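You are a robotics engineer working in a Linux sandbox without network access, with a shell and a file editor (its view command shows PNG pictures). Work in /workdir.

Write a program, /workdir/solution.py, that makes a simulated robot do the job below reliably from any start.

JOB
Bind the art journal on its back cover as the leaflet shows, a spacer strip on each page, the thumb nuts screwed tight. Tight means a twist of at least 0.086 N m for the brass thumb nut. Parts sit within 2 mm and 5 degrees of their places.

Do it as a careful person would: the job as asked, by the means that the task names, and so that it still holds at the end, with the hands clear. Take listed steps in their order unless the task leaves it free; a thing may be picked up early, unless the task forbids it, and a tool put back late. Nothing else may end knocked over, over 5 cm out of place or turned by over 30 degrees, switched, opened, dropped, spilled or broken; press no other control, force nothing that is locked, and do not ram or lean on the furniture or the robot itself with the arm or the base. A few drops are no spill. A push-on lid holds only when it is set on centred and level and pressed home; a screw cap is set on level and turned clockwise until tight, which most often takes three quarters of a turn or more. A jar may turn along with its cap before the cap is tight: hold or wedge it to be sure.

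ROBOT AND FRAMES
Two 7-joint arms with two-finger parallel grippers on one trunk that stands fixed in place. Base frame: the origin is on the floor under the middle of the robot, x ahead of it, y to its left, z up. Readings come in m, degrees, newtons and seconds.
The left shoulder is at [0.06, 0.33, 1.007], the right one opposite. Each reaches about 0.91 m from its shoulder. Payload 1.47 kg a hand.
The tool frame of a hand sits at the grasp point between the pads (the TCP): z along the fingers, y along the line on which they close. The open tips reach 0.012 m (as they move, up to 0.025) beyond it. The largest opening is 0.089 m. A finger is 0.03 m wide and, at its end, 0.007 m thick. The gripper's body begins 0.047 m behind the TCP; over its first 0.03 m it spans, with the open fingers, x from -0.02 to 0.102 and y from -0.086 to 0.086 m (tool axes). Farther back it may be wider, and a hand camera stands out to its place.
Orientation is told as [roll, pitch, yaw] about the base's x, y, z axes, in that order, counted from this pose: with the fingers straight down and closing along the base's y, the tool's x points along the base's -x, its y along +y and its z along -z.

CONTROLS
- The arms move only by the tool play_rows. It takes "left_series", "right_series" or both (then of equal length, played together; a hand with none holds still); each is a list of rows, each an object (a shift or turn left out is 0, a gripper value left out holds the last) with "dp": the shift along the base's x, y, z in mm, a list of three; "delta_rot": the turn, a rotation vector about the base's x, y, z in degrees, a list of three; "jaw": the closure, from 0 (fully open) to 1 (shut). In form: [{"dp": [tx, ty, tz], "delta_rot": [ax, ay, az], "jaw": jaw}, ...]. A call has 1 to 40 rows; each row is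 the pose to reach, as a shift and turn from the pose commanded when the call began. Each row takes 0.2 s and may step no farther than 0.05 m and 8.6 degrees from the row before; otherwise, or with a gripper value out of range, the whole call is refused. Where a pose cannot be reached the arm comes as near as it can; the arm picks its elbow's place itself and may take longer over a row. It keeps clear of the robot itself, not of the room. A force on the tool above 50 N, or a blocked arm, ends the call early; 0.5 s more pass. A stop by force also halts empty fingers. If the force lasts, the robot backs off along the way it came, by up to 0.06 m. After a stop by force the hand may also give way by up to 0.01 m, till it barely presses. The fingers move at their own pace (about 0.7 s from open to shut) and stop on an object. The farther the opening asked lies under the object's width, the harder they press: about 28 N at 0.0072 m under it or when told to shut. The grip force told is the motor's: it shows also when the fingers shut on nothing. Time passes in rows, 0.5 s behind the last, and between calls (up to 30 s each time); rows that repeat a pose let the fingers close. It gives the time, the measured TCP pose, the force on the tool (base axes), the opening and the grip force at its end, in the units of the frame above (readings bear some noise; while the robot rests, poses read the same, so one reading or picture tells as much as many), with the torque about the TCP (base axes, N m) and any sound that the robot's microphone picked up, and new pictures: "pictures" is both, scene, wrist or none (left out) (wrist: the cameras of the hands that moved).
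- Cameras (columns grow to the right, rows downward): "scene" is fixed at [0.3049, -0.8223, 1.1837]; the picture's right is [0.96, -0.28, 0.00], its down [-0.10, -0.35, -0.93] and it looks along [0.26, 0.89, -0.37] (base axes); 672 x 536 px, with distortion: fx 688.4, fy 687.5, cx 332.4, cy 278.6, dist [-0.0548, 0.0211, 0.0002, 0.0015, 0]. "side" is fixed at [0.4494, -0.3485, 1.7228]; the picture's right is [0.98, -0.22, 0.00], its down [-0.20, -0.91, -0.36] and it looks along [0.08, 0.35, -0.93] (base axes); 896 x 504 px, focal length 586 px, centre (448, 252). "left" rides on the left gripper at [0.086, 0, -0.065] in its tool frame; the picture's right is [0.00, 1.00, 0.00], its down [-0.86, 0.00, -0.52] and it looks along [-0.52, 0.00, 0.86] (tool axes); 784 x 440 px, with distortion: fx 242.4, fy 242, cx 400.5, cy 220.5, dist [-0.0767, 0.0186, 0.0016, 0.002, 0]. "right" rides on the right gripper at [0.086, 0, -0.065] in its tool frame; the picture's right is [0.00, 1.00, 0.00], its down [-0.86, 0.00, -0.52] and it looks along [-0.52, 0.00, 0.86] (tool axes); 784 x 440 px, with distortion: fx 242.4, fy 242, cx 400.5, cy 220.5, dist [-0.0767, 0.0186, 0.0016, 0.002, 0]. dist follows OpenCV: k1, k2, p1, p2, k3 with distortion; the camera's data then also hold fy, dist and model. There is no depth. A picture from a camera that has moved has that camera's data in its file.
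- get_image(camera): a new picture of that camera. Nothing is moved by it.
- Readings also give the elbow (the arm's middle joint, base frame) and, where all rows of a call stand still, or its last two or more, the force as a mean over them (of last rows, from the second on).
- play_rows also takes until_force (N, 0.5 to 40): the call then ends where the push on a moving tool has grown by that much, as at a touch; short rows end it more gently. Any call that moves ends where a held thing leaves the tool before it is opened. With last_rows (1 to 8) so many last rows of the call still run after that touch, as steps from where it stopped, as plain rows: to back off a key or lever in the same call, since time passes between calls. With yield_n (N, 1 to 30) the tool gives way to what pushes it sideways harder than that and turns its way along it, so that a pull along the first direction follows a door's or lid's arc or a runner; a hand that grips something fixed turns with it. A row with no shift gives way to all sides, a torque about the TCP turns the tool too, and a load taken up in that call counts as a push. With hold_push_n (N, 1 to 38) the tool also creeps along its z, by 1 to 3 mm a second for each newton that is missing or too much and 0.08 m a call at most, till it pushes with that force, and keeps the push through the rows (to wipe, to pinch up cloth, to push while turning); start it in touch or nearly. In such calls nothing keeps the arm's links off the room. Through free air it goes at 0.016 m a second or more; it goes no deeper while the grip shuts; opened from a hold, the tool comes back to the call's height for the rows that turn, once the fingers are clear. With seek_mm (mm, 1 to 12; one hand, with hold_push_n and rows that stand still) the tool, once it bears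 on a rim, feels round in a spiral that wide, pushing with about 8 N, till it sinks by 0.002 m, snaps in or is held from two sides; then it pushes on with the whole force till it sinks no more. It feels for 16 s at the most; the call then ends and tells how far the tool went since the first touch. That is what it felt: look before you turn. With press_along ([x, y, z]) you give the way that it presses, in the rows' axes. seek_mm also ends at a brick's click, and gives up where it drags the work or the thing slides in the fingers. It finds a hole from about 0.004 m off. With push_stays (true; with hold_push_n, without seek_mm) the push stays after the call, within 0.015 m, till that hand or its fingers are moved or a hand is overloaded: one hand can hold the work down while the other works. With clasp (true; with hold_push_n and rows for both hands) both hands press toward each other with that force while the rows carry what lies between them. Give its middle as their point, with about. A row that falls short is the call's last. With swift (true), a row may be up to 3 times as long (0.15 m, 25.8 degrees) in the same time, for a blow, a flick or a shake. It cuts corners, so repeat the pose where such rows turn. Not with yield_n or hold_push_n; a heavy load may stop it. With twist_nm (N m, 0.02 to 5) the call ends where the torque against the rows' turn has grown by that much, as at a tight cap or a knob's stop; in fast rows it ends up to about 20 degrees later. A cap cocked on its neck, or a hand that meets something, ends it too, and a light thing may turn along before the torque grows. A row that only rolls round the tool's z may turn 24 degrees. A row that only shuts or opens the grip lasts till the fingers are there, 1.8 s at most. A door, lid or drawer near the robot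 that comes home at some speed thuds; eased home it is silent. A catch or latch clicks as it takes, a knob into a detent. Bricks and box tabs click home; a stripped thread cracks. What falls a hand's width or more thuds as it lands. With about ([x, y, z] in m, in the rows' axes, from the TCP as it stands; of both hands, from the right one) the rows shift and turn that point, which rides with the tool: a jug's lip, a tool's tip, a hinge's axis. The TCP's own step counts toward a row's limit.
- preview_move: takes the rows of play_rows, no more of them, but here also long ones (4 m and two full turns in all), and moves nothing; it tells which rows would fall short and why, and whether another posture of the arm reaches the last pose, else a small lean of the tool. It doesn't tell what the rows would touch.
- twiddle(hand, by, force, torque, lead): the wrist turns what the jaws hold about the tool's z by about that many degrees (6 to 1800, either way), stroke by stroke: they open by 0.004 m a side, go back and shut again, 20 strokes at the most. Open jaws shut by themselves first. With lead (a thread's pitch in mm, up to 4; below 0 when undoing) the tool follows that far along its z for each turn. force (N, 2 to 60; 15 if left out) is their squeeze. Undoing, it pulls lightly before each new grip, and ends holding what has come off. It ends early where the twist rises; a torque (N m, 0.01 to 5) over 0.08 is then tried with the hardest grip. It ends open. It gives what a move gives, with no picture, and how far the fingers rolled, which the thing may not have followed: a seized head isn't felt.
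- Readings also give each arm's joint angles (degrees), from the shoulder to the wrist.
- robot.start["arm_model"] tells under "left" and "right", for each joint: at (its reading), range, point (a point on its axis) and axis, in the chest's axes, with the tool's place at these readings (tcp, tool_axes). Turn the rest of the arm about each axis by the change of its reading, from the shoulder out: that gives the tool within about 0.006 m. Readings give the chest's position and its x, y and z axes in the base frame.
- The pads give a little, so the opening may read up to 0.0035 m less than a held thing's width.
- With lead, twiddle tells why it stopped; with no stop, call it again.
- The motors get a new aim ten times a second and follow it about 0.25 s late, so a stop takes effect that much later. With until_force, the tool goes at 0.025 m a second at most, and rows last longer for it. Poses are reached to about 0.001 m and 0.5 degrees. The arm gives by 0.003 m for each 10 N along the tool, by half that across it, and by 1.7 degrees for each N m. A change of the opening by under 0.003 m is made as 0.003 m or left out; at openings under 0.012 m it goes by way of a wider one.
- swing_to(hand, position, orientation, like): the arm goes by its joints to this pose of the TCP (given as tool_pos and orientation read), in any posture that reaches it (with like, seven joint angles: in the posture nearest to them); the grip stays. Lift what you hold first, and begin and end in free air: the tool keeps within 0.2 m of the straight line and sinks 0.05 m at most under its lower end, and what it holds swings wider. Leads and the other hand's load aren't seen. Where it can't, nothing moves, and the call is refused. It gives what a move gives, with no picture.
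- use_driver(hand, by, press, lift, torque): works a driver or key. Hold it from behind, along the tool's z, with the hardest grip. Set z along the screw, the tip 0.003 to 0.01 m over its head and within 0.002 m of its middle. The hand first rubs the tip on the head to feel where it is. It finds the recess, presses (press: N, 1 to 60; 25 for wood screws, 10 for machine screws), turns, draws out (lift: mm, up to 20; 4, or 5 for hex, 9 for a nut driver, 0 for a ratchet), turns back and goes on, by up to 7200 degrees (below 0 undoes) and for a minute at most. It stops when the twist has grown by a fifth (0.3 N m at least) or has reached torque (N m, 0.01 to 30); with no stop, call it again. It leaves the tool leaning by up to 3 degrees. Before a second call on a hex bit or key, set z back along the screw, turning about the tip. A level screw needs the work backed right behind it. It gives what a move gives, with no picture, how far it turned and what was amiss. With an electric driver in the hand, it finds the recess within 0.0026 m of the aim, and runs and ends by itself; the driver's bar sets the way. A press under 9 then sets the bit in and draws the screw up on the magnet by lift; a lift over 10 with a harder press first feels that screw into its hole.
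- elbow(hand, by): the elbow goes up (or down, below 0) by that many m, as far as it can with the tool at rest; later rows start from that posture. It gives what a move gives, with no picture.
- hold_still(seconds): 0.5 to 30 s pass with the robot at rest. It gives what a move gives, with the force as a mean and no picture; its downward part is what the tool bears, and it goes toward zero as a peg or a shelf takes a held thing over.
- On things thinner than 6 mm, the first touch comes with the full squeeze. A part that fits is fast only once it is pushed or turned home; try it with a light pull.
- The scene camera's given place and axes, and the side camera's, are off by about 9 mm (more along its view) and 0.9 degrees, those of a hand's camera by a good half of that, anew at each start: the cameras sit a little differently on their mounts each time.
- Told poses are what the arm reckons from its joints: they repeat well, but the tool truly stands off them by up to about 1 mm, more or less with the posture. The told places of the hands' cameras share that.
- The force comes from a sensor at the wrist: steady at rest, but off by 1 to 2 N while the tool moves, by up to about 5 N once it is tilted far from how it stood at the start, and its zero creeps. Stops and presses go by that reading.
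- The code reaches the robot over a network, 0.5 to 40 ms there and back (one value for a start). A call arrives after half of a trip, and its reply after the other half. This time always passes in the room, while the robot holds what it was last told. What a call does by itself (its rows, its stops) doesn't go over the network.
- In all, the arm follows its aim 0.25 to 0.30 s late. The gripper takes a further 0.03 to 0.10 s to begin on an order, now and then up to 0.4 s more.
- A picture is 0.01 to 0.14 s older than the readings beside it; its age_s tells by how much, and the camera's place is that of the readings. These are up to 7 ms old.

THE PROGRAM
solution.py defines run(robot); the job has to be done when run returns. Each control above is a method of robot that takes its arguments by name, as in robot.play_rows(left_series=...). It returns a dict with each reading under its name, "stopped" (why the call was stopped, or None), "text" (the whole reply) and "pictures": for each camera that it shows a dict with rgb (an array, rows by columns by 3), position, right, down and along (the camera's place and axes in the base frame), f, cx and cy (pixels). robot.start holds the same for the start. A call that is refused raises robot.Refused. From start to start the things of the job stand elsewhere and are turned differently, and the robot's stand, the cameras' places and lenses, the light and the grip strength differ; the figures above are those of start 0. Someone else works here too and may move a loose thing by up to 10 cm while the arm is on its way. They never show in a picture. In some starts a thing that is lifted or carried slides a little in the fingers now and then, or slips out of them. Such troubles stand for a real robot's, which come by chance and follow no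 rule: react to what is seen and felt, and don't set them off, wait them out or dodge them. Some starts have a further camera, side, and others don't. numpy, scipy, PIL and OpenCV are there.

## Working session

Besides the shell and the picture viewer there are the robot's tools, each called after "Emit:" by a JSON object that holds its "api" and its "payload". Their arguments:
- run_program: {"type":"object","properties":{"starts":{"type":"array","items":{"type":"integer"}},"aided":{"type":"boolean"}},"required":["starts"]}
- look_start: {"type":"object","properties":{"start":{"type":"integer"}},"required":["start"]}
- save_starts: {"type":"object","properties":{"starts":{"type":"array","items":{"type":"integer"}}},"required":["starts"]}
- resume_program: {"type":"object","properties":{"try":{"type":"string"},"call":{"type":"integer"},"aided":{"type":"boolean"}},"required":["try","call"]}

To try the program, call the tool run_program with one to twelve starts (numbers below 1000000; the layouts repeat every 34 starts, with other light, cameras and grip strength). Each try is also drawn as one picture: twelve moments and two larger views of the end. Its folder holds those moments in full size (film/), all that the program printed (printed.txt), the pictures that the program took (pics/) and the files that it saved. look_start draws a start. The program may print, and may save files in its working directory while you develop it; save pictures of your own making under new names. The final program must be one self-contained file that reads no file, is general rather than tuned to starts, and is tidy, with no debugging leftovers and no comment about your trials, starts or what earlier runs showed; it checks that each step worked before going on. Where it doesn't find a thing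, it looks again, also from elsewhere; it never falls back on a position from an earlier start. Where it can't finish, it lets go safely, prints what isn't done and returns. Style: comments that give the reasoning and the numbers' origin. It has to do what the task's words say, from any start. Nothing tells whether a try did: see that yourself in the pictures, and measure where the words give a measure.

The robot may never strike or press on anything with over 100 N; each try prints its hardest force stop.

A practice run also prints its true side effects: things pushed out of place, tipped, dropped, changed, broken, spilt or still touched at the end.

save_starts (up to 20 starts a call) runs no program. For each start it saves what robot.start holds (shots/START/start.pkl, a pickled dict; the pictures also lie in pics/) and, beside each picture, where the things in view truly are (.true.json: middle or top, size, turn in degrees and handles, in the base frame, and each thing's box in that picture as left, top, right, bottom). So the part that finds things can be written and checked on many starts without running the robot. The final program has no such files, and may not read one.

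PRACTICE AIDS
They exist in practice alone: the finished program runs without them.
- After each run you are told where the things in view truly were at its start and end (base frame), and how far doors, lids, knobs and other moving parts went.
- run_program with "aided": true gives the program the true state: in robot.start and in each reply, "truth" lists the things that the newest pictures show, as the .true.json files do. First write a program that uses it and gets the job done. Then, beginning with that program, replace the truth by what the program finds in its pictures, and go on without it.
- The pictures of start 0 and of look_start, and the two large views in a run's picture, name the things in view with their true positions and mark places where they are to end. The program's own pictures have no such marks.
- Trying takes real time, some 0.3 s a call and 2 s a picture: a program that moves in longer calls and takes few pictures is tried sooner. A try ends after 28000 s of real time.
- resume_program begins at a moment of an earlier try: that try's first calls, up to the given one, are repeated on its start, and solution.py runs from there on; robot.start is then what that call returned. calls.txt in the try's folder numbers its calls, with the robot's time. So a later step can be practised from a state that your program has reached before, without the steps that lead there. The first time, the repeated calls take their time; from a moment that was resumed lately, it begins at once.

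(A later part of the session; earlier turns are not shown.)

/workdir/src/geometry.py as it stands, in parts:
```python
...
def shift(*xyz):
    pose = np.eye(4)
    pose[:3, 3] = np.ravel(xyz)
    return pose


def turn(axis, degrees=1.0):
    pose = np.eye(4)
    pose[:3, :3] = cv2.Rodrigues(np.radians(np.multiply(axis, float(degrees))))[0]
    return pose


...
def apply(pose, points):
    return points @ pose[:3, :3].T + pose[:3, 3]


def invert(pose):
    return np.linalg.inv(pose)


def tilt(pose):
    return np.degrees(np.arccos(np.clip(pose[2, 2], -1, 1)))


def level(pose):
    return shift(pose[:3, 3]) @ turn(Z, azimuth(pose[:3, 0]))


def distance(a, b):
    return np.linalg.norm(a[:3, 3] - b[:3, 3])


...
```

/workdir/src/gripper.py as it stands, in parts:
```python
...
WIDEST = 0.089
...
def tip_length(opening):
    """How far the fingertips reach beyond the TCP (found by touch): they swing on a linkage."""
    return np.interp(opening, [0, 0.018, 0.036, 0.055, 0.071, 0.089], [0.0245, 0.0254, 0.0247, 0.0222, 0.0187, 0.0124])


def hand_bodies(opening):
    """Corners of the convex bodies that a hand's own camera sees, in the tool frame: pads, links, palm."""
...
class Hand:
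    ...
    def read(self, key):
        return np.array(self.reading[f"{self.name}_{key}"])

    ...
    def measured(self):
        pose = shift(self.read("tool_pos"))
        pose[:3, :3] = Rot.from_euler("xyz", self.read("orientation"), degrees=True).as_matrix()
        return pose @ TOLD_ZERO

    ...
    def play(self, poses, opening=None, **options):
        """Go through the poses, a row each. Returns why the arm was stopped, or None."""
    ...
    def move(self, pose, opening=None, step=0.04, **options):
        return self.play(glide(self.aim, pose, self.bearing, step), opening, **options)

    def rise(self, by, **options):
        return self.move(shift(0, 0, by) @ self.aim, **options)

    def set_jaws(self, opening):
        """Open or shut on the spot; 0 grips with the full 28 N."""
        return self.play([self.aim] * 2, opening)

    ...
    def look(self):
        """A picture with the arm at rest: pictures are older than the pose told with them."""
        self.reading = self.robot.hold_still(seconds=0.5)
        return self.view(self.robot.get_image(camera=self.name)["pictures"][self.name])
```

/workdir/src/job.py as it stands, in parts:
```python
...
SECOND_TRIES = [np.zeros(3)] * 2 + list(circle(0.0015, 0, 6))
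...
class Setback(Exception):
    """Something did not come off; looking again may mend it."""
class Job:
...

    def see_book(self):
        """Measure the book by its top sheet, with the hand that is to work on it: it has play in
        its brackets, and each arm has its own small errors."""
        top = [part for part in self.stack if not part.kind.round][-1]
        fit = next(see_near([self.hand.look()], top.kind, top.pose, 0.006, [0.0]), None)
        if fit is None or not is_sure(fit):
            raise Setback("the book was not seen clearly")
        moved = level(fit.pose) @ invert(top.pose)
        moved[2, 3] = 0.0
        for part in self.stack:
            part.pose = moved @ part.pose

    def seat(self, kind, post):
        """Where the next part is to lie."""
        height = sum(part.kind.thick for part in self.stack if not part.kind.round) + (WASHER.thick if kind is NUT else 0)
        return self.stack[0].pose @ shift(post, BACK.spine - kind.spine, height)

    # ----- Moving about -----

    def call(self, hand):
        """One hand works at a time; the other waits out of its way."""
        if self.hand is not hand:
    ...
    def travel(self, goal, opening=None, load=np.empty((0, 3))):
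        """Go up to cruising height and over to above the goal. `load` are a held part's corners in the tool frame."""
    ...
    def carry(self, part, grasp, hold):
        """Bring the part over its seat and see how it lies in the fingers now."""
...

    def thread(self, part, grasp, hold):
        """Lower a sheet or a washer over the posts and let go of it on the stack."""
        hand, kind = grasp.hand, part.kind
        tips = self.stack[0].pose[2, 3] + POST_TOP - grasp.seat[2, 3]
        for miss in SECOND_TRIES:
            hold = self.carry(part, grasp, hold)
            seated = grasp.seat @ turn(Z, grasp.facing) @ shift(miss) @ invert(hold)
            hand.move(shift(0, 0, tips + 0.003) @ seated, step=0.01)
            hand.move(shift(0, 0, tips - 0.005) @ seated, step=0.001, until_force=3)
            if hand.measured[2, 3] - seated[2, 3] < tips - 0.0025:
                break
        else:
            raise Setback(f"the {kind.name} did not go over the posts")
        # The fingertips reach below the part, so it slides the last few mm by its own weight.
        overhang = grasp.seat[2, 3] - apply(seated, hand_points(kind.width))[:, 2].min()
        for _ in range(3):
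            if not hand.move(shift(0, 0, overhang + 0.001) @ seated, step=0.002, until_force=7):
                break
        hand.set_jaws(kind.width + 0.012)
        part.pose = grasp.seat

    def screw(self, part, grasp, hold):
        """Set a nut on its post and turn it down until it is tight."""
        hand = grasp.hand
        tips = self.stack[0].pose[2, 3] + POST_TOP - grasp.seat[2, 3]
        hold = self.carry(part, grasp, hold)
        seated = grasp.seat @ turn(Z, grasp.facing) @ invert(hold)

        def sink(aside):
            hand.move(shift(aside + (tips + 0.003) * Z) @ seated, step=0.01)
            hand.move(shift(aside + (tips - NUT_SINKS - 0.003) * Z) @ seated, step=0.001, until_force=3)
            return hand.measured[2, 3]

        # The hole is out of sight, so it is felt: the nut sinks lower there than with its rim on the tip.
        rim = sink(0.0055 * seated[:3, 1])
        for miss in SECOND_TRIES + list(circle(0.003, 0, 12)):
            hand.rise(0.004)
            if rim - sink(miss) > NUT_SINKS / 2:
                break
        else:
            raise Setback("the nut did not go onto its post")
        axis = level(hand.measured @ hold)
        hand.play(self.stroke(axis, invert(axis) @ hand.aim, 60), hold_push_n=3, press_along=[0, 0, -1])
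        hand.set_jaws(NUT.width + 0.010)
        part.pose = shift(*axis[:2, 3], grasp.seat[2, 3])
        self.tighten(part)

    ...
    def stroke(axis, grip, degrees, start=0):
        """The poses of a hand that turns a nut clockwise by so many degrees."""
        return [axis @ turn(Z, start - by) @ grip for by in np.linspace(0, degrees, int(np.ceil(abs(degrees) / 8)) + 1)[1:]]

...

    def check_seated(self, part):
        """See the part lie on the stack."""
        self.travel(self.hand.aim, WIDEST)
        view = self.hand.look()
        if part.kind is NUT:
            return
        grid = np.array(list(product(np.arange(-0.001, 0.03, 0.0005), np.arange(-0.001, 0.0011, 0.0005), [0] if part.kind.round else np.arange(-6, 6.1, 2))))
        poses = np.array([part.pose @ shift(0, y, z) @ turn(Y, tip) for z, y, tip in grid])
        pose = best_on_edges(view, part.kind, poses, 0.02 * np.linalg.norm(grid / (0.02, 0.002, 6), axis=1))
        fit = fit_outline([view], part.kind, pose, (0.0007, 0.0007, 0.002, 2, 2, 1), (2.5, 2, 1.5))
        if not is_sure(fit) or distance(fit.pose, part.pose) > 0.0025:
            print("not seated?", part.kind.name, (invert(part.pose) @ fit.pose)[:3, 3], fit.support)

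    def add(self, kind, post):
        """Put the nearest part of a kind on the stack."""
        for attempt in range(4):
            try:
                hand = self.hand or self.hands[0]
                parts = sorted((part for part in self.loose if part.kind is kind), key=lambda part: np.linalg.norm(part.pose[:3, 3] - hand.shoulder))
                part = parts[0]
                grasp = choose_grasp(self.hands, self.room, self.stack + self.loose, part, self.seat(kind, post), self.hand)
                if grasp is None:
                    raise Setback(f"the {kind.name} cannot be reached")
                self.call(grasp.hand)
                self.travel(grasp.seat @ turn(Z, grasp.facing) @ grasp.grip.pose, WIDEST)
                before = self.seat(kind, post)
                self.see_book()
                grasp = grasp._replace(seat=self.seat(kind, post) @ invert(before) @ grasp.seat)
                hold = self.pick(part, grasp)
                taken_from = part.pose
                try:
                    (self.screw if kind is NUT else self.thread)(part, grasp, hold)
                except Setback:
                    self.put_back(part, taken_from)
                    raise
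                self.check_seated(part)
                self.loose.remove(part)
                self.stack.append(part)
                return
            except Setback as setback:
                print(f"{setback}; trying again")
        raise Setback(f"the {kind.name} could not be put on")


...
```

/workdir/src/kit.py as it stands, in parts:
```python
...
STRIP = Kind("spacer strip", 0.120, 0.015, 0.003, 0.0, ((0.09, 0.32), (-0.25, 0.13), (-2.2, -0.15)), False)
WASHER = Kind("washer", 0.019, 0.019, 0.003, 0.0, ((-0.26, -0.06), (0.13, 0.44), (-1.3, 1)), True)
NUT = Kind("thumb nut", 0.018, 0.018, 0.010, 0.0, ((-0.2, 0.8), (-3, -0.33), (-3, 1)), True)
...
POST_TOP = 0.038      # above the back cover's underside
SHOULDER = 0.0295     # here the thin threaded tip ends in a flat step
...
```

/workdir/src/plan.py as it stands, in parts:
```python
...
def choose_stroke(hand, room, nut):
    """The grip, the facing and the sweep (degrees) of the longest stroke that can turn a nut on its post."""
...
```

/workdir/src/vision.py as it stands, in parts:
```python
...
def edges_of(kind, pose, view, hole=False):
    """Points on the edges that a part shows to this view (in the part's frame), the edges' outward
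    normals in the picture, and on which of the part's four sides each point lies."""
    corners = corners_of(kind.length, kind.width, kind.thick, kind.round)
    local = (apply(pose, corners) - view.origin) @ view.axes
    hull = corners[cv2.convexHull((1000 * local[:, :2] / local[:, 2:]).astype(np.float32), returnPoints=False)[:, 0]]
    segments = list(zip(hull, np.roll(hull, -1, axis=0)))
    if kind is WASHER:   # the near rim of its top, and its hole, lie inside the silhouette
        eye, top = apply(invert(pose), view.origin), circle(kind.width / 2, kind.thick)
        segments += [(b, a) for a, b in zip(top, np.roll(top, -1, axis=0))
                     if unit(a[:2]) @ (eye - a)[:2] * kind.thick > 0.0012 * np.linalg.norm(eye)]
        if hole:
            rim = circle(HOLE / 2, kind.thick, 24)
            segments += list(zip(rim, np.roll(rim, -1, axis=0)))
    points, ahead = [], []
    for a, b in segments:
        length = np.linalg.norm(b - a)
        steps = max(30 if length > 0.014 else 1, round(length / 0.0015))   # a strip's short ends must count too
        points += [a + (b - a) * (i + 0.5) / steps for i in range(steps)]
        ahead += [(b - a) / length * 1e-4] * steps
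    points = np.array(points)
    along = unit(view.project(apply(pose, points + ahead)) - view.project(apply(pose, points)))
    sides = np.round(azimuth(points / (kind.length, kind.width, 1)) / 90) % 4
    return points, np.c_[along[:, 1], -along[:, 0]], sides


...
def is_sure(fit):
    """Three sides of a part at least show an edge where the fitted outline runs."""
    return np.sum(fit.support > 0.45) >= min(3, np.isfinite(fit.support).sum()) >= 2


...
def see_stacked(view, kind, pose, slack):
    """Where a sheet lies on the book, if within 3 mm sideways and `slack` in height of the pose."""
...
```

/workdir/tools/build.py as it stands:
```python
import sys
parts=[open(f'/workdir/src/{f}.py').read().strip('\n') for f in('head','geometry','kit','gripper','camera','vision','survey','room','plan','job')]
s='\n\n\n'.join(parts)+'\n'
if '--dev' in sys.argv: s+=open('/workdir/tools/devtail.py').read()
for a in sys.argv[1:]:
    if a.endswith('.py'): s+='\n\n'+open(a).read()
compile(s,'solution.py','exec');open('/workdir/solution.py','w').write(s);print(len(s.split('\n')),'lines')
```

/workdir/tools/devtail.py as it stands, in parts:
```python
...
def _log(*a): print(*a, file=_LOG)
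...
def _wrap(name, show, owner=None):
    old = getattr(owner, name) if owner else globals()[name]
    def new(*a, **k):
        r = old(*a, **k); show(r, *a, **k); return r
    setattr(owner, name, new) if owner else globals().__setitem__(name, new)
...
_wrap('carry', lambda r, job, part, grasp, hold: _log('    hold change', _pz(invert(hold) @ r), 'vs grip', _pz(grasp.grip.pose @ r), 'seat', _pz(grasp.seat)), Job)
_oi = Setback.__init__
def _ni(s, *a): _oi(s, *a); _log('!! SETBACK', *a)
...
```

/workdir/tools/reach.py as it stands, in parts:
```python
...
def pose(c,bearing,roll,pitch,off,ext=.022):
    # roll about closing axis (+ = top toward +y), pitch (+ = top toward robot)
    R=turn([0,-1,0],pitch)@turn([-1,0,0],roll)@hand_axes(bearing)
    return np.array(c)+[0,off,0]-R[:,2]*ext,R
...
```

```bash
cd /workdir && python3 - <<'E'
def sub(f,a,b):
    s=open(f).read(); assert s.count(a)==1,(f,a,s.count(a)); open(f,'w').write(s.replace(a,b))
def between(f,a,b,new):
    s=open(f).read(); i=s.index(a); j=s.index(b,i); open(f,'w').write(s[:i]+new+s[j:])
J='src/job.py'
between(J,'    def see_book(self):','    def seat(self','''    def see_book(self):
        """Measure the book by its top sheets, with the hand that is to work on it: it has play in
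        its brackets, and each arm has its own small errors. Tells whether they lie as they should."""
        view = self.hand.look()
        sheets = [part for part in self.stack if not part.kind.round]
        # A strip is too narrow to tell its own height, so the page under it comes first.
        sheets = sheets[-2:] if sheets[-1].kind is STRIP else sheets[-1:]
        moved, places, sure = np.eye(4), [], False
        for sheet, slack in zip(sheets, (0.002, 0.001)):
            fit = see_stacked(view, sheet.kind, moved @ sheet.pose, slack)
            sure = is_sure(fit) and tilt(fit.pose) < 4 and distance(fit.pose, sheet.pose) < 0.005
            if sure:
                moved = level(fit.pose) @ invert(sheet.pose)
                places.append(moved @ self.stack[0].pose)
        if sure:
            moved = level(np.mean(places, axis=0)) @ invert(self.stack[0].pose)
            for part in self.stack:
                part.pose = moved @ part.pose
        return sure

''')
between(J,'    def thread(self','    def screw(self','''    def thread(self, part, grasp, hold):
        """Lower a sheet or a washer over the posts and let go of it on the stack."""
        hand, kind = grasp.hand, part.kind
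        tips, shoulders = self.stack[0].pose[2, 3] - grasp.seat[2, 3] + np.array([POST_TOP, SHOULDER])
        for miss in SECOND_TRIES:
            hold = self.carry(part, grasp, hold)
            seated = grasp.seat @ turn(Z, grasp.facing) @ shift(miss) @ invert(hold)
            hand.move(shift(0, 0, tips + 0.003) @ seated, step=0.01)
            above = hand.sink(seated, 3)
            if above < tips - 0.0025:
                break
        else:
            raise Setback(f"the {kind.name} did not go over the posts")
        # The holes clear the shoulders by half a mm only, so a sheet that stops there is worked past them.
        for _ in range(3):
            if kind.round or above < shoulders - 0.0025:
                break
            hand.rub()
            above = hand.sink(seated, 4)
        # The fingertips reach below the part, so it slides the last few mm by its own weight.
        hand.set_jaws(kind.width + 0.012)
        part.pose = grasp.seat

    def press_home(self, washer, grasp):
        """A washer is let go above the post's shoulder and may hang on it, 2.3 mm too high. Feel its
        top against the cover with the fingertips astride the post, and rub it down if it does."""
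        hand = grasp.hand

        def feel(pose):
            hand.sink(shift(0, 0, -0.012) @ pose, 3)
            return apply(hand.measured, hand_bodies(hand.opening)[0])[:, 2].min()

        cover = feel(hand.aim)
        astride = hand.aim.copy()
        astride[:2, 3] += (washer.pose[:3, 3] - apply(hand.aim, np.array([-0.014 * np.sign(grasp.grip.roll), 0, tip_length(0.01)])))[:2]
        astride[2, 3] += 0.008
        hand.rise(0.008)
        hand.move(astride, 0.010)
        for _ in range(4):
            if feel(astride) - cover < WASHER.thick + 0.001:
                return
            hand.rub()
            hand.move(astride)
        raise Setback("the washer hangs on its post")

''')
between(J,'    def check_seated(self','    def add(self','')
sub(J,'''                self.see_book()
''','''                if not self.see_book():
                    raise Setback("the book was not seen clearly")
''')
sub(J,'''                self.check_seated(part)
                self.loose.remove(part)
                self.stack.append(part)
                return
''','''                if kind is WASHER:
                    self.press_home(part, grasp)
                self.stack.append(part)
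                self.travel(self.hand.aim, WIDEST)
                if not self.see_book():
                    self.stack.pop()
                    raise Setback(f"the {kind.name} does not lie flat on the book")
                self.loose.remove(part)
                return
''')
sub('src/gripper.py','''    def set_jaws(self''','''    def sink(self, pose, force):
        """Go down to a pose until something is touched, slowly enough to stop within a mm. Returns the height left."""
        self.move(pose, step=0.0015, until_force=force)
        return self.measured[2, 3] - pose[2, 3]

    def rub(self):
        """From a touch, circle outward to 1.4 mm, the play of a hole on a post's tip, while pressing
        down by 2.5 mm. A slight twisting, out of step with the circles, lines up two holes."""
        poses = []
        for row, part in enumerate(np.linspace(0, 1, 36)):
            radius, angle = 0.0003 + 0.0011 * part, row * 2 * np.pi / 7
            poses.append(shift(self.aim[:3, 3] + (radius * np.cos(angle), radius * np.sin(angle), 0.001 - 0.0035 * part))
                         @ turn(Z, 0.35 * np.sin(1.45 * row)) @ shift(-self.aim[:3, 3]) @ self.aim)
        self.play(poses, until_force=8)

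    def set_jaws(self''')
sub('tools/devtail.py',"_oi = Setback","_wrap('sink', lambda r, *a: _log('    left %.1f' % (r * 1000)), Hand)\n_oi = Setback")
E
cat > tools/x3.py <<'E'
_job_run=_run
_old_t=Job.tighten
def _t(self,part):
    _old_t(self,part)
    if sum(p.kind is NUT for p in self.stack)==1 and int(self.room.bench[1,3]*1000+1000)//50%2==0:
        hand=self.hand;grip,start,sweep=choose_stroke(hand,self.room,part.pose);axis=shift(0,0,.0015)@part.pose
        hand.move(axis@turn(Z,start)@grip.pose);hand.set_jaws(0)
        for a in range(0,60,3): hand.play([axis@turn(Z,start-a-3)@grip.pose])
        hand.play(self.stroke(axis,grip.pose,sweep-60,start-60))
        hand.set_jaws(.028)
Job.tighten=_t
E
python3 tools/build.py --dev tools/x3.py && python3 /tmp/t2.py 0 5 22 14
```

```text
1291 lines
0 blu:l r0|spa:l r0|yel:r r0|spa:r r0|gre:l r0 o-20|spa:l r0|pin:l r0|spa:l r0|fro:r r0 o-20|was:r r0|was:r r0|thu:r r-4 b164>120 h13 UP0.4|thu:r r0 b91>120 h0 5
5 blu:r r0|spa:r r0|yel:r r0|spa:r r0|gre:l r28 o-10|spa:r r0|pin:r r20|spa:r r0|fro:r r0 o-20|was:r r0|was:r r0|thu:r r0 b-1>120 h13|thu:r r16 b53>105 h17 UP3.5 5
22 blu:l r0|spa:l r0|yel:r r0|spa:l r0|gre:l r0 o-20|spa:l r0|pin:l r0|spa:l r0|fro:r r0 o-20|was:r r0|was:l r0|thu:l r0 b-96>-59 h0|thu:l r-8 b-160>-60 h21 UP2.0 5
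14 blu:l r0|spa:l r0|yel:r r0|spa:l r0|gre:l r0 o-20|spa:l r0|pin:l r0|spa:l r0|fro:r r0 o-20|was:r r0|was:l r0|thu:l r0 b-144>-59 h13|thu:l r0 b-96>-60 h0 5
```

Emit:
{"api": "run_program", "payload": {"starts": [0,1,5,6,19,22], "aided": true}}

```text
start 0: the program ran to its end; ended at 641 s after 429 calls; force stops 0; side effects: none; picture: runs/012_start0/film.png
truly, at the start (base frame, m): blue page middle [0.542, 0.211, 0.76], turned -90.0 degrees; spacer strip middle [0.528, 0.051, 0.758], turned -90.0 degrees; yellow page middle [0.626, -0.261, 0.76], turned -90.0 degrees; spacer strip middle [0.528, -0.101, 0.758], turned -90.0 degrees; green page middle [0.71, 0.211, 0.76], turned -90.0 degrees; spacer strip middle [0.572, 0.051, 0.758], turned -90.0 degrees; pink page middle [0.626, 0.211, 0.76], turned -90.0 degrees; spacer strip middle [0.572, -0.101, 0.758], turned -90.0 degrees; front cover middle [0.71, -0.261, 0.758], turned -90.0 degrees; cream washer middle [0.542, -0.23, 0.758], turned -90.0 degrees; cream washer middle [0.542, -0.29, 0.758], turned -90.0 degrees; brass thumb nut middle [0.717, -0.012, 0.755], turned -136.0 degrees; brass thumb nut middle [0.572, -0.326, 0.755], turned 106.0 degrees; binding board middle [0.626, -0.025, 0.75], turned -90.0 degrees; back cover middle [0.648, -0.025, 0.776], turned -90.0 degrees; letter y block middle [0.591, -0.403, 0.762], turned -90.0 degrees
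truly, at the end (base frame, m): blue page middle [0.648, -0.025, 0.763], turned -90.0 degrees; spacer strip middle [0.667, -0.025, 0.764], turned -90.0 degrees; yellow page middle [0.648, -0.025, 0.768], turned -90.0 degrees; spacer strip middle [0.667, -0.026, 0.769], turned -90.0 degrees; green page middle [0.648, -0.026, 0.773], turned -90.0 degrees; spacer strip middle [0.666, -0.026, 0.774], turned -90.0 degrees; pink page middle [0.647, -0.026, 0.779], turned -90.0 degrees; spacer strip middle [0.666, -0.026, 0.78], turned -90.0 degrees; front cover middle [0.647, -0.025, 0.783], turned -90.0 degrees; cream washer middle [0.666, -0.067, 0.786], turned -89.0 degrees; cream washer middle [0.672, -0.048, 0.786], turned 43.0 degrees; brass thumb nut middle [0.717, -0.012, 0.755], turned -136.0 degrees; brass thumb nut middle [0.572, -0.326, 0.755], turned 106.0 degrees; letter y block middle [0.591, -0.403, 0.762], turned -90.0 degrees; letter k block middle [0.591, -0.451, 0.762], turned -90.0 degrees; letter u block middle [0.591, -0.499, 0.762], turned -90.0 degrees
the washer hangs on its post; trying again
the washer cannot be reached; trying again
the washer cannot be reached; trying again
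the washer cannot be reached; trying again
the washer cannot be reached; trying again
Not done: the washer could not be put on

start 1: the program ran to its end; ended at 1071 s after 790 calls; force stops 0; side effects: none; picture: runs/012_start1/film.png
truly, at the start (base frame, m): blue page middle [0.542, 0.261, 0.76], turned -90.0 degrees; spacer strip middle [0.528, 0.101, 0.758], turned -90.0 degrees; yellow page middle [0.626, -0.211, 0.76], turned -90.0 degrees; spacer strip middle [0.528, -0.051, 0.758], turned -90.0 degrees; green page middle [0.71, 0.261, 0.76], turned -90.0 degrees; spacer strip middle [0.572, 0.101, 0.758], turned -90.0 degrees; pink page middle [0.626, 0.261, 0.76], turned -90.0 degrees; spacer strip middle [0.572, -0.051, 0.758], turned -90.0 degrees; front cover middle [0.71, -0.211, 0.758], turned -90.0 degrees; cream washer middle [0.542, -0.18, 0.758], turned -90.0 degrees; cream washer middle [0.542, -0.24, 0.758], turned -90.0 degrees; brass thumb nut middle [0.702, 0.076, 0.755], turned -164.0 degrees; brass thumb nut middle [0.708, -0.028, 0.755], turned 31.0 degrees; binding board middle [0.626, 0.025, 0.75], turned -90.0 degrees; back cover middle [0.648, 0.025, 0.776], turned -90.0 degrees; letter y block middle [0.591, -0.353, 0.762], turned -90.0 degrees
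truly, at the end (base frame, m): blue page middle [0.648, 0.026, 0.763], turned -90.0 degrees; spacer strip middle [0.667, 0.026, 0.764], turned -90.0 degrees; yellow page middle [0.648, 0.026, 0.768], turned -90.0 degrees; spacer strip middle [0.666, 0.026, 0.769], turned -90.0 degrees; green page middle [0.647, 0.025, 0.773], turned -90.0 degrees; spacer strip middle [0.666, 0.025, 0.774], turned -90.0 degrees; pink page middle [0.648, 0.026, 0.779], turned -90.0 degrees; spacer strip middle [0.666, 0.026, 0.78], turned -90.0 degrees; front cover middle [0.647, 0.026, 0.783], turned -90.0 degrees; cream washer middle [0.669, 0.063, 0.793], turned -100.0 degrees; cream washer middle [0.667, -0.016, 0.786], turned -89.0 degrees; brass thumb nut middle [0.702, 0.076, 0.755], turned -164.0 degrees; brass thumb nut middle [0.708, -0.028, 0.755], turned 31.0 degrees; letter k block middle [0.591, -0.401, 0.762], turned -90.0 degrees; letter y block middle [0.591, -0.353, 0.762], turned -90.0 degrees; letter u block middle [0.591, -0.449, 0.762], turned -90.0 degrees
the washer hangs on its post; trying again
the washer is lost; trying again
the washer is lost; trying again
the washer is lost; trying again
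Not done: the washer could not be put on

start 5: the program ran to its end; ended at 859 s after 495 calls; force stops 0; side effects: none; picture: runs/012_start5/film.png
truly, at the start (base frame, m): blue page middle [0.592, 0.111, 0.76], turned -90.0 degrees; spacer strip middle [0.578, -0.049, 0.758], turned -90.0 degrees; yellow page middle [0.676, -0.361, 0.76], turned -90.0 degrees; spacer strip middle [0.578, -0.201, 0.758], turned -90.0 degrees; green page middle [0.76, 0.111, 0.76], turned -90.0 degrees; spacer strip middle [0.622, -0.049, 0.758], turned -90.0 degrees; pink page middle [0.676, 0.111, 0.76], turned -90.0 degrees; spacer strip middle [0.622, -0.201, 0.758], turned -90.0 degrees; front cover middle [0.76, -0.361, 0.758], turned -90.0 degrees; cream washer middle [0.592, -0.33, 0.758], turned -90.0 degrees; cream washer middle [0.592, -0.39, 0.758], turned -90.0 degrees; brass thumb nut middle [0.547, -0.154, 0.746], turned -91.0 degrees; brass thumb nut middle [0.769, -0.147, 0.755], turned -82.0 degrees; letter y block middle [0.641, -0.503, 0.762], turned -90.0 degrees; letter k block middle [0.641, -0.551, 0.762], turned -90.0 degrees; letter e block middle [0.696, -0.503, 0.762], turned -90.0 degrees
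truly, at the end (base frame, m): blue page middle [0.698, -0.124, 0.763], turned -89.0 degrees; spacer strip middle [0.717, -0.125, 0.775], turned -89.0 degrees; yellow page middle [0.698, -0.125, 0.768], turned -89.0 degrees; spacer strip middle [0.717, -0.124, 0.764], turned -89.0 degrees; green page middle [0.698, -0.124, 0.773], turned -89.0 degrees; spacer strip middle [0.717, -0.124, 0.78], turned -89.0 degrees; pink page middle [0.698, -0.125, 0.779], turned -89.0 degrees; spacer strip middle [0.717, -0.124, 0.769], turned -89.0 degrees; front cover middle [0.698, -0.124, 0.783], turned -89.0 degrees; cream washer middle [0.715, -0.154, 0.786], turned -15.0 degrees; brass thumb nut middle [0.717, -0.167, 0.793], turned -39.0 degrees; brass thumb nut middle [0.717, -0.083, 0.793], turned -148.0 degrees; letter y block middle [0.641, -0.503, 0.762], turned -90.0 degrees; letter k block middle [0.641, -0.551, 0.762], turned -90.0 degrees; letter e block middle [0.696, -0.503, 0.762], turned -90.0 degrees; letter u block middle [0.641, -0.599, 0.762], turned -90.0 degrees
Not done: row 1 steps farther than a row can; nothing moved

start 6: the program ran to its end; ended at 91 s after 65 calls; force stops 0; side effects: none; picture: runs/012_start6/film.png
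truly, at the start (base frame, m): blue page middle [0.542, 0.161, 0.76], turned -90.0 degrees; spacer strip middle [0.528, 0.001, 0.758], turned -90.0 degrees; yellow page middle [0.626, -0.311, 0.76], turned -90.0 degrees; spacer strip middle [0.528, -0.151, 0.758], turned -90.0 degrees; green page middle [0.71, 0.161, 0.76], turned -90.0 degrees; spacer strip middle [0.572, 0.001, 0.758], turned -90.0 degrees; pink page middle [0.626, 0.161, 0.76], turned -90.0 degrees; spacer strip middle [0.572, -0.151, 0.758], turned -90.0 degrees; front cover middle [0.71, -0.311, 0.758], turned -90.0 degrees; cream washer middle [0.542, -0.28, 0.758], turned -90.0 degrees; cream washer middle [0.542, -0.34, 0.758], turned -90.0 degrees; brass thumb nut middle [0.706, -0.143, 0.755], turned -129.0 degrees; brass thumb nut middle [0.698, -0.19, 0.755], turned 69.0 degrees; binding board middle [0.626, -0.075, 0.75], turned -90.0 degrees; back cover middle [0.648, -0.075, 0.776], turned -90.0 degrees; letter y block middle [0.591, -0.453, 0.762], turned -90.0 degrees
truly, at the end (base frame, m): blue page middle [0.649, -0.075, 0.783], turned -90.0 degrees; spacer strip middle [0.528, 0.001, 0.758], turned -90.0 degrees; yellow page middle [0.626, -0.311, 0.76], turned -90.0 degrees; spacer strip middle [0.528, -0.151, 0.758], turned -90.0 degrees; green page middle [0.71, 0.161, 0.76], turned -90.0 degrees; spacer strip middle [0.572, 0.001, 0.758], turned -90.0 degrees; pink page middle [0.626, 0.161, 0.76], turned -90.0 degrees; spacer strip middle [0.572, -0.151, 0.758], turned -90.0 degrees; front cover middle [0.71, -0.311, 0.758], turned -90.0 degrees; cream washer middle [0.542, -0.28, 0.758], turned -90.0 degrees; cream washer middle [0.542, -0.34, 0.758], turned -90.0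 degrees; brass thumb nut middle [0.706, -0.143, 0.755], turned -129.0 degrees; brass thumb nut middle [0.698, -0.19, 0.755], turned 69.0 degrees; letter y block middle [0.591, -0.453, 0.762], turned -90.0 degrees; letter k block middle [0.591, -0.501, 0.762], turned -90.0 degrees; letter u block middle [0.591, -0.549, 0.762], turned -90.0 degrees
the blue page slipped from the fingers; trying again
the book was not seen clearly; trying again
the book was not seen clearly; trying again
the book was not seen clearly; trying again
Not done: the blue page could not be put on

start 19: the program ran to its end; ended at 77 s after 54 calls; force stops 0; side effects: none; picture: runs/012_start19/film.png
truly, at the start (base frame, m): blue page middle [0.592, 0.161, 0.76], turned -90.0 degrees; spacer strip middle [0.578, 0.001, 0.758], turned -90.0 degrees; yellow page middle [0.676, -0.311, 0.76], turned -90.0 degrees; spacer strip middle [0.578, -0.151, 0.758], turned -90.0 degrees; green page middle [0.76, 0.161, 0.76], turned -90.0 degrees; spacer strip middle [0.622, 0.001, 0.758], turned -90.0 degrees; pink page middle [0.676, 0.161, 0.76], turned -90.0 degrees; spacer strip middle [0.622, -0.151, 0.758], turned -90.0 degrees; front cover middle [0.76, -0.311, 0.758], turned -90.0 degrees; cream washer middle [0.592, -0.28, 0.758], turned -90.0 degrees; cream washer middle [0.592, -0.34, 0.758], turned -90.0 degrees; brass thumb nut middle [0.756, -0.005, 0.755], turned 96.0 degrees; brass thumb nut middle [0.764, -0.058, 0.755], turned 30.0 degrees; letter y block middle [0.641, -0.453, 0.762], turned -90.0 degrees; binding board middle [0.676, -0.075, 0.75], turned -90.0 degrees; back cover middle [0.698, -0.075, 0.776], turned -90.0 degrees
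truly, at the end (base frame, m): blue page middle [0.592, 0.161, 0.76], turned -90.0 degrees; spacer strip middle [0.578, 0.001, 0.758], turned -90.0 degrees; yellow page middle [0.676, -0.311, 0.76], turned -90.0 degrees; spacer strip middle [0.578, -0.151, 0.758], turned -90.0 degrees; green page middle [0.76, 0.161, 0.76], turned -90.0 degrees; spacer strip middle [0.622, 0.001, 0.758], turned -90.0 degrees; pink page middle [0.676, 0.161, 0.76], turned -90.0 degrees; spacer strip middle [0.622, -0.151, 0.758], turned -90.0 degrees; front cover middle [0.76, -0.311, 0.758], turned -90.0 degrees; cream washer middle [0.592, -0.28, 0.758], turned -90.0 degrees; cream washer middle [0.592, -0.34, 0.758], turned -90.0 degrees; brass thumb nut middle [0.756, -0.005, 0.755], turned 96.0 degrees; brass thumb nut middle [0.764, -0.058, 0.755], turned 30.0 degrees; letter y block middle [0.641, -0.453, 0.762], turned -90.0 degrees; letter k block middle [0.641, -0.501, 0.762], turned -90.0 degrees; letter u block middle [0.641, -0.549, 0.762], turned -90.0 degrees
Not done: row 1 steps farther than a row can; nothing moved

start 22: the program ran to its end; ended at 158 s after 103 calls; force stops 0; side effects: none; picture: runs/012_start22/film.png
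truly, at the start (base frame, m): blue page middle [0.542, 0.311, 0.76], turned -90.0 degrees; spacer strip middle [0.528, 0.151, 0.758], turned -90.0 degrees; yellow page middle [0.626, -0.161, 0.76], turned -90.0 degrees; spacer strip middle [0.528, -0.001, 0.758], turned -90.0 degrees; green page middle [0.71, 0.311, 0.76], turned -90.0 degrees; spacer strip middle [0.572, 0.151, 0.758], turned -90.0 degrees; pink page middle [0.626, 0.311, 0.76], turned -90.0 degrees; spacer strip middle [0.572, -0.001, 0.758], turned -90.0 degrees; front cover middle [0.71, -0.161, 0.758], turned -90.0 degrees; cream washer middle [0.542, -0.13, 0.758], turned -90.0 degrees; cream washer middle [0.542, -0.19, 0.758], turned -90.0 degrees; brass thumb nut middle [0.611, 0.184, 0.755], turned -21.0 degrees; brass thumb nut middle [0.723, -0.01, 0.755], turned -10.0 degrees; letter y block middle [0.591, -0.303, 0.762], turned -90.0 degrees; back cover middle [0.648, 0.075, 0.776], turned -90.0 degrees; binding board middle [0.626, 0.075, 0.75], turned -90.0 degrees
truly, at the end (base frame, m): blue page middle [0.647, 0.075, 0.763], turned -90.0 degrees; spacer strip middle [0.667, 0.075, 0.764], turned -90.0 degrees; yellow page middle [0.626, -0.161, 0.76], turned -90.0 degrees; spacer strip middle [0.528, -0.001, 0.758], turned -90.0 degrees; green page middle [0.71, 0.311, 0.76], turned -90.0 degrees; spacer strip middle [0.572, 0.151, 0.758], turned -90.0 degrees; pink page middle [0.626, 0.311, 0.76], turned -90.0 degrees; spacer strip middle [0.572, -0.001, 0.758], turned -90.0 degrees; front cover middle [0.71, -0.161, 0.758], turned -90.0 degrees; cream washer middle [0.542, -0.13, 0.758], turned -90.0 degrees; cream washer middle [0.542, -0.19, 0.758], turned -90.0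 degrees; brass thumb nut middle [0.611, 0.184, 0.755], turned -21.0 degrees; brass thumb nut middle [0.723, -0.01, 0.755], turned -9.0 degrees; letter u block middle [0.591, -0.399, 0.762], turned -90.0 degrees; letter k block middle [0.591, -0.351, 0.762], turned -90.0 degrees; letter y block middle [0.591, -0.303, 0.762], turned -90.0 degrees
the book was not seen clearly; trying again
the book was not seen clearly; trying again
the book was not seen clearly; trying again
the book was not seen clearly; trying again
Not done: the yellow page could not be put on
```

```bash
cd /workdir; n=$(grep -n "== washer" runs/012_start0/log.txt | head -1 | cut -d: -f1); tail -n +$n runs/012_start0/log.txt | cut -c1-185 | sed 's/stopped in row//; s/: the force on the tool changed by as much as w//' | head -85
```

```text
== washer (542.2 -289.3 757.3) yaw -90.0 tip (0.0 0.0) right roll 0 pitch 0 off 0 h0 facing -180 cpu 42 wall 883
  #361 t517 r n1  (666.0 -66.4 825.4) F(-0.4 0.4 -0.1) Tz0.01 w89.0  
  #363 pic 73 right
    fit front cover 1 (647.8 -25.1 781.7) yaw -89.9 tip (-0.1 -0.1) sup (0.96 0.95 nan 0.98) b0.01  TRUE (648 -25) z (781 784) yaw -90.0 tilt 0
  #364 t519 r n1  (666.5 -67.3 836.9) F(-0.3 -0.1 0.4) Tz0.00 w89.0  
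  #365 t522 r n7  (543.1 -288.6 837.2) F(-0.3 -0.4 0.7) Tz0.00 w32.3  
  #367 pic 74 right
    fit washer 1 (542.1 -290.7 756.3) yaw -89.9 tip (0.0 -0.0) sup (1.00 0.79 0.33 0.79) b-0.03  TRUE (542 -290) z (757 760) yaw -90.0 tilt 0
  #368 t525 r n3  (542.3 -291.8 796.1) F(-0.3 -0.5 -0.2) Tz0.00 w32.3  
  #370 pic 75 right
    fit washer 2 (542.1 -291.6 755.7) yaw -89.9 tip (-0.0 0.0) sup (0.74 0.73 0.36 0.74) b-0.06  TRUE (542 -290) z (757 760) yaw -90.0 tilt 0
  #371 t528 r n7 until=5 (542.1 -291.5 776.4) F(-0.2 0.1 0.3) Tz0.01 w32.3  
  #372 t529 r n2  (542.2 -291.6 776.4) F(-0.1 -0.1 0.1) Tz0.01 w18.9  
  #373 t530 r n5  (542.0 -292.2 836.8) F(-0.2 -0.3 0.1) Tz0.00 w18.9  
  #374 t533 r n7  (667.2 -67.7 837.3) F(-0.5 0.0 -0.2) Tz0.00 w18.9  
  #376 pic 76 right
    fit washer 1 (667.0 -69.1 815.4) yaw 90.3 tip (-0.2 -0.0) sup (0.47 0.68 0.69 0.60) b-0.01  TRUE (667 -66) z (818 821) yaw -90.0 tilt 0
    hold change (-1.4 0.1 -1.1) yaw -0.0 tip (-0.1 -0.0) vs grip (-1.4 0.1 -1.2) yaw -0.0 tip (-0.1 -0.0) seat (666.9 -67.1 784.7) yaw -89.9 tip (0.0 0.0)
  #377 t536 r n2  (667.0 -65.5 820.1) F(-0.4 -0.3 0.2) Tz0.00 w18.9  
  #378 t538 r n10 until=3 (667.4 -65.6 814.7) F(-0.8 -0.3 1.0) Tz0.01 w18.9 STOP  7 (right hand): the force on the tool changed by as much as  
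    left 8.2
  #379 t539 r n2  (667.3 -65.6 814.6) F(-0.4 -0.3 0.2) Tz0.01 w30.7  
  #380 t541 r n9 until=3 (667.2 -65.8 808.6) F(-0.4 -0.9 0.8) Tz0.00 w30.7 STOP  8 (right hand): the force on the tool changed by as much as  
    left 6.0
  #381 t542 r n1  (667.3 -65.8 816.8) F(-0.6 -0.2 0.2) Tz0.00 w30.7  
  #382 t542 r n1  (666.9 -66.5 816.7) F(-0.4 0.1 0.0) Tz0.00 w18.9  
  #383 t544 r n9 until=3 (666.9 -66.4 816.1) F(-0.2 0.0 0.5) Tz0.01 w18.9 STOP  4 (right hand): the force on the tool changed by as much as  
    left 11.5
  #384 t552 r n36 until=8 (667.6 -66.7 816.3) F(-2.0 -1.2 5.6) Tz0.02 w18.9  
  #385 t552 r n1  (667.0 -66.7 816.1) F(-0.9 0.4 4.1) Tz0.00 w18.9  
  #386 t553 r n8 until=3 (667.5 -66.6 816.1) F(-1.1 0.1 1.0) Tz0.01 w18.9 STOP  2 (right hand): the force on the tool changed by as much as  
    left 11.5
  #387 t561 r n36 until=8 (669.0 -66.8 816.1) F(-1.5 0.6 6.3) Tz0.00 w18.9  
  #388 t562 r n1  (667.2 -66.8 816.2) F(1.0 2.0 3.1) Tz0.00 w18.9  
  #389 t563 r n8 until=3 (667.2 -66.9 816.2) F(0.1 0.9 0.7) Tz0.00 w18.9 STOP  3 (right hand): the force on the tool changed by as much as  
    left 11.6
  #390 t571 r n36 until=8 (668.2 -66.9 816.1) F(-1.6 0.7 5.9) Tz0.01 w18.9  
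  #391 t571 r n1  (666.9 -66.9 816.1) F(0.5 1.7 2.6) Tz0.01 w18.9  
  #392 t573 r n8 until=3 (666.8 -66.9 816.1) F(0.0 0.8 1.1) Tz0.01 w18.9 STOP  3 (right hand): the force on the tool changed by as much as  
    left 11.5
  #393 t580 r n36 until=8 (668.0 -66.9 816.1) F(-1.3 1.2 5.6) Tz0.01 w18.9  
  #394 t581 r n1  (667.5 -66.8 816.1) F(-0.6 1.9 4.0) Tz-0.01 w18.9  
!! SETBACK the washer hangs on its post
== washer (542.0 -229.5 758.0) yaw -90.0 tip (0.0 0.0) right roll 0 pitch 0 off 0 h0 facing -180 cpu 44 wall 1171
  #395 t583 r n2  (667.0 -67.1 835.2) F(0.2 -0.1 -0.2) Tz0.00 w18.9  
  #396 t584 r n1  (667.0 -67.7 837.9) F(-0.5 -0.1 0.3) Tz0.00 w89.0  
  #398 pic 77 right
    fit front cover 1 (647.5 -25.9 781.4) yaw -89.9 tip (-0.1 -0.3) sup (0.97 0.80 nan 0.99) b0.04  TRUE (648 -26) z (781 784) yaw -90.0 tilt 0
  #399 t588 r n6  (542.5 -229.5 837.8) F(-0.1 0.1 0.2) Tz0.00 w33.3  
  #401 pic 78 right
    fit washer 1 (542.1 -229.8 757.8) yaw -90.0 tip (0.0 -0.0) sup (1.00 0.78 0.37 0.86) b-0.01  TRUE (542 -230) z (757 760) yaw -90.0 tilt 0
  #402 t591 r n3  (542.4 -230.2 796.9) F(-0.4 -0.5 0.1) Tz0.01 w33.3  
  #404 pic 79 right
    fit washer 2 (542.1 -230.4 757.4) yaw -90.0 tip (-0.0 0.0) sup (0.79 0.69 0.42 0.61) b-0.05  TRUE (542 -230) z (757 760) yaw -90.0 tilt 0
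  #405 t594 r n7 until=5 (541.7 -230.3 778.3) F(0.0 0.1 0.2) Tz0.01 w33.3  
  #406 t595 r n2  (541.7 -230.4 778.3) F(-0.3 0.0 0.1) Tz0.01 w18.9  
  #407 t596 r n4  (542.0 -230.6 836.7) F(-0.2 -0.1 0.0) Tz0.01 w18.9  
  #408 t598 r n6  (666.7 -67.8 836.9) F(-0.4 -0.1 -0.1) Tz0.00 w18.9  
  #410 pic 80 right
    fit washer 1 (666.6 -69.2 815.1) yaw 90.2 tip (0.1 -0.1) sup (0.53 0.66 0.67 0.53) b-0.03  TRUE (667 -68) z (816 819) yaw -90.0 tilt 1
    hold change (-1.2 0.1 -0.8) yaw 0.0 tip (0.2 -0.0) vs grip (-1.2 0.1 -1.2) yaw 0.0 tip (0.2 -0.0) seat (666.6 -67.9 784.4) yaw -89.9 tip (0.0 0.0)
  #411 t600 r n2  (666.7 -67.0 819.7) F(0.0 0.2 0.2) Tz0.01 w18.9  
  #412 t603 r n10 until=3 (667.2 -66.9 812.1) F(0.1 -0.2 0.8) Tz0.01 w18.9 STOP  9 (right hand): the force on the tool changed by as much as  
    left 5.9
  #413 t604 r n2  (666.4 -66.5 812.0) F(-0.3 0.0 0.2) Tz0.01 w30.7  
  #414 t605 r n9 until=3 (666.7 -66.9 808.9) F(-0.1 -0.4 0.7) Tz0.00 w30.7 STOP  6 (right hand): the force on the tool changed by as much as  
    left 8.8
  #415 t606 r n1  (666.6 -66.7 816.3) F(0.1 -0.4 0.3) Tz0.00 w30.7  
  #416 t607 r n1  (666.1 -67.4 816.8) F(-0.4 0.2 -0.1) Tz0.00 w9.6  
  #417 t608 r n8 until=3 (666.7 -67.5 814.6) F(0.0 0.1 0.5) Tz0.00 w9.6 STOP  5 (right hand): the force on the tool changed by as much as  
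    left 9.7
  #418 t616 r n36 until=8 (668.1 -68.1 814.3) F(-1.0 -0.2 4.3) Tz0.01 w9.6  
  #419 t617 r n1  (666.9 -68.3 814.6) F(-0.2 -0.4 0.3) Tz0.00 w9.6  
  #420 t618 r n8 until=3 (666.9 -67.4 814.5) F(-0.6 -0.3 0.6) Tz0.01 w9.6 STOP  4 (right hand): the force on the tool changed by as much as  
    left 9.6
  #421 t626 r n36 until=8 (668.5 -67.6 812.1) F(-0.3 -0.1 0.0) Tz0.01 w9.6  
  #422 t627 r n1  (666.3 -67.6 816.3) F(0.0 -0.1 0.3) Tz0.00 w9.6  
  #423 t628 r n8 until=3 (666.4 -67.9 812.0) F(-0.1 -0.6 0.7) Tz0.01 w9.6 STOP  6 (right hand): the force on the tool changed by as much as  
    left 7.1
  #424 t629 r n2  (667.0 -68.0 837.5) F(0.0 -0.4 0.4) Tz0.00 w9.6  
  #425 t631 r n1  (666.5 -67.7 837.4) F(-0.2 -0.5 0.5) Tz0.00 w88.3  
  #427 pic 81 right
    fit front cover 1 (647.0 -25.1 781.8) yaw -89.9 tip (-0.0 -0.1) sup (0.97 0.73 nan 0.98) b0.02  TRUE (647 -25) z (781 784) yaw -90.0 tilt 0
== washer (666.9 -67.1 784.7) yaw -89.9 tip (0.0 0.0) None cpu 46 wall 1426
!! SETBACK the washer cannot be reached
```

```bash
cd /workdir && cat > tools/lg.sh <<'E'
#!/bin/bash
# lg.sh RUN PATTERN [n-th match] [lines]
f=$(ls -d /workdir/runs/${1/s/_start})/log.txt; n=$(grep -n -- "$2" $f | sed -n "${3:-1}p" | cut -d: -f1)
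tail -n +$((n-${5:-0})) $f | head -${4:-40} | sed 's/stopped in row//; s/ (\(right\|left\) hand)//; s/: the force on the tool changed by as much as.*/ force/; s/ tip (-\?0.[0-4] -\?0.[0-4])//g; s/ cpu.*//; s/  */ /g' | cut -c1-${W:-160}
E
chmod +x tools/lg.sh; tools/lg.sh 012s1 "== washer" 1 75 | grep -v "pic\| n[0-9]* (" | head -48
```

```text
== washer (541.9 -239.8 758.1) yaw -90.8 right roll 0 pitch 0 off 0 h0 facing -180
 fit front cover 1 (647.5 24.2 781.0) yaw -90.0 sup (0.97 0.94 0.58 0.99) b0.00 TRUE (648 25) z (781 784) yaw -90.0 tilt 0
 fit washer 1 (541.3 -240.3 757.6) yaw -90.8 sup (1.00 0.57 0.40 0.79) b-0.02 TRUE (542 -240) z (757 760) yaw -90.0 tilt 0
 fit washer 2 (541.3 -241.4 756.0) yaw -90.8 sup (0.83 0.61 0.55 0.65) b-0.04 TRUE (542 -240) z (757 760) yaw -90.0 tilt 0
 #295 t411 r n7 until=5 (541.5 -241.7 776.6) F(0.5 0.4 -0.1) Tz0.00 w32.4 
 fit washer 1 (666.6 -19.7 815.9) yaw 89.8 sup (0.60 0.90 0.98 0.72) b-0.03 TRUE (667 -16) z (818 821) yaw -89.0 tilt 0
 hold change (-2.1 0.0 -0.9) yaw 0.0 vs grip (-1.8 0.0 -0.9) yaw 0.0 seat (666.5 -17.8 784.0) yaw -90.0
 #302 t420 r n10 until=3 (666.5 -16.0 814.8) F(0.4 0.5 0.4) Tz0.01 w18.8 STOP 5 force
 left 9.3
 fit washer 1 (666.1 -17.6 816.0) yaw 90.3 sup (0.52 0.90 0.97 0.72) b-0.04 TRUE (667 -14) z (818 821) yaw -89.0 tilt 0
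 hold change (-0.1 0.1 0.0) yaw 0.0 vs grip (-1.9 0.1 -0.9) yaw 0.0 seat (666.5 -17.8 784.0) yaw -90.0
 #308 t425 r n10 until=3 (667.0 -15.5 814.6) F(0.5 0.5 0.6) Tz0.00 w18.8 STOP 6 force
 left 9.1
 fit washer 1 (666.1 -18.0 816.5) yaw 89.8 sup (0.58 0.91 0.98 0.79) b-0.03 TRUE (667 -15) z (818 822) yaw -89.0 tilt 0
 hold change (0.4 0.0 0.1) yaw 0.0 vs grip (-1.5 0.1 -0.8) yaw 0.0 seat (666.5 -17.8 784.0) yaw -90.0
 #314 t431 r n10 until=3 (667.1 -14.4 814.6) F(0.4 0.2 0.5) Tz0.00 w18.8 STOP 7 force
 left 9.2
 fit washer 1 (665.9 -17.6 815.9) yaw 89.8 sup (0.64 0.94 0.97 0.87) b-0.04 TRUE (667 -15) z (818 821) yaw -89.0 tilt 1
 hold change (0.4 0.1 0.0) yaw 0.0 vs grip (-1.1 0.2 -0.8) yaw 0.0 tip (0.5 0.0) seat (666.5 -17.8 784.0) yaw -90.0
 #320 t437 r n10 until=3 (665.3 -15.6 814.7) F(0.2 0.4 0.3) Tz0.01 w18.8 STOP 7 force
 left 9.4
 fit washer 1 (666.0 -17.9 816.3) yaw 89.8 sup (0.65 0.81 0.97 0.81) b-0.03 TRUE (667 -15) z (818 821) yaw -89.0 tilt 1
 hold change (-0.1 -0.2 0.0) yaw 0.0 vs grip (-1.2 -0.0 -0.7) yaw 0.0 tip (0.7 0.1) seat (666.5 -17.8 784.0) yaw -90.0
 #326 t442 r n10 until=3 (665.3 -17.3 814.9) F(0.1 0.4 0.4) Tz0.01 w18.8 STOP 6 force
 left 9.6
 fit washer 1 (666.5 -17.5 816.6) yaw 90.3 sup (0.65 0.94 0.97 0.88) b-0.04 TRUE (667 -14) z (818 822) yaw -89.0 tilt 1
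 hold change (-0.1 0.2 0.1) yaw 0.0 vs grip (-1.3 0.2 -0.6) yaw 0.0 tip (0.9 0.0) seat (666.5 -17.8 784.0) yaw -90.0
 #332 t449 r n10 until=3 (666.8 -17.6 808.4) F(0.5 0.4 0.4) Tz0.01 w18.8 STOP 10 force
 left 3.3
 #334 t451 r n9 until=3 (667.0 -17.4 808.1) F(0.2 0.3 0.9) Tz0.01 w30.8 STOP 4 force
 left 11.8
 #337 t454 r n8 until=3 (666.2 -17.0 811.4) F(0.2 0.5 0.2) Tz0.01 w9.6 STOP 5 force
 left 7.3
 fit front cover 1 (647.4 24.2 781.1) yaw -90.1 sup (0.98 0.87 0.89 0.98) b0.01 TRUE (648 26) z (781 784) yaw -90.0 tilt 0
== washer (541.9 -180.4 758.0) yaw -90.8 left roll 0 pitch 0 off 0 h0 facing 0
```

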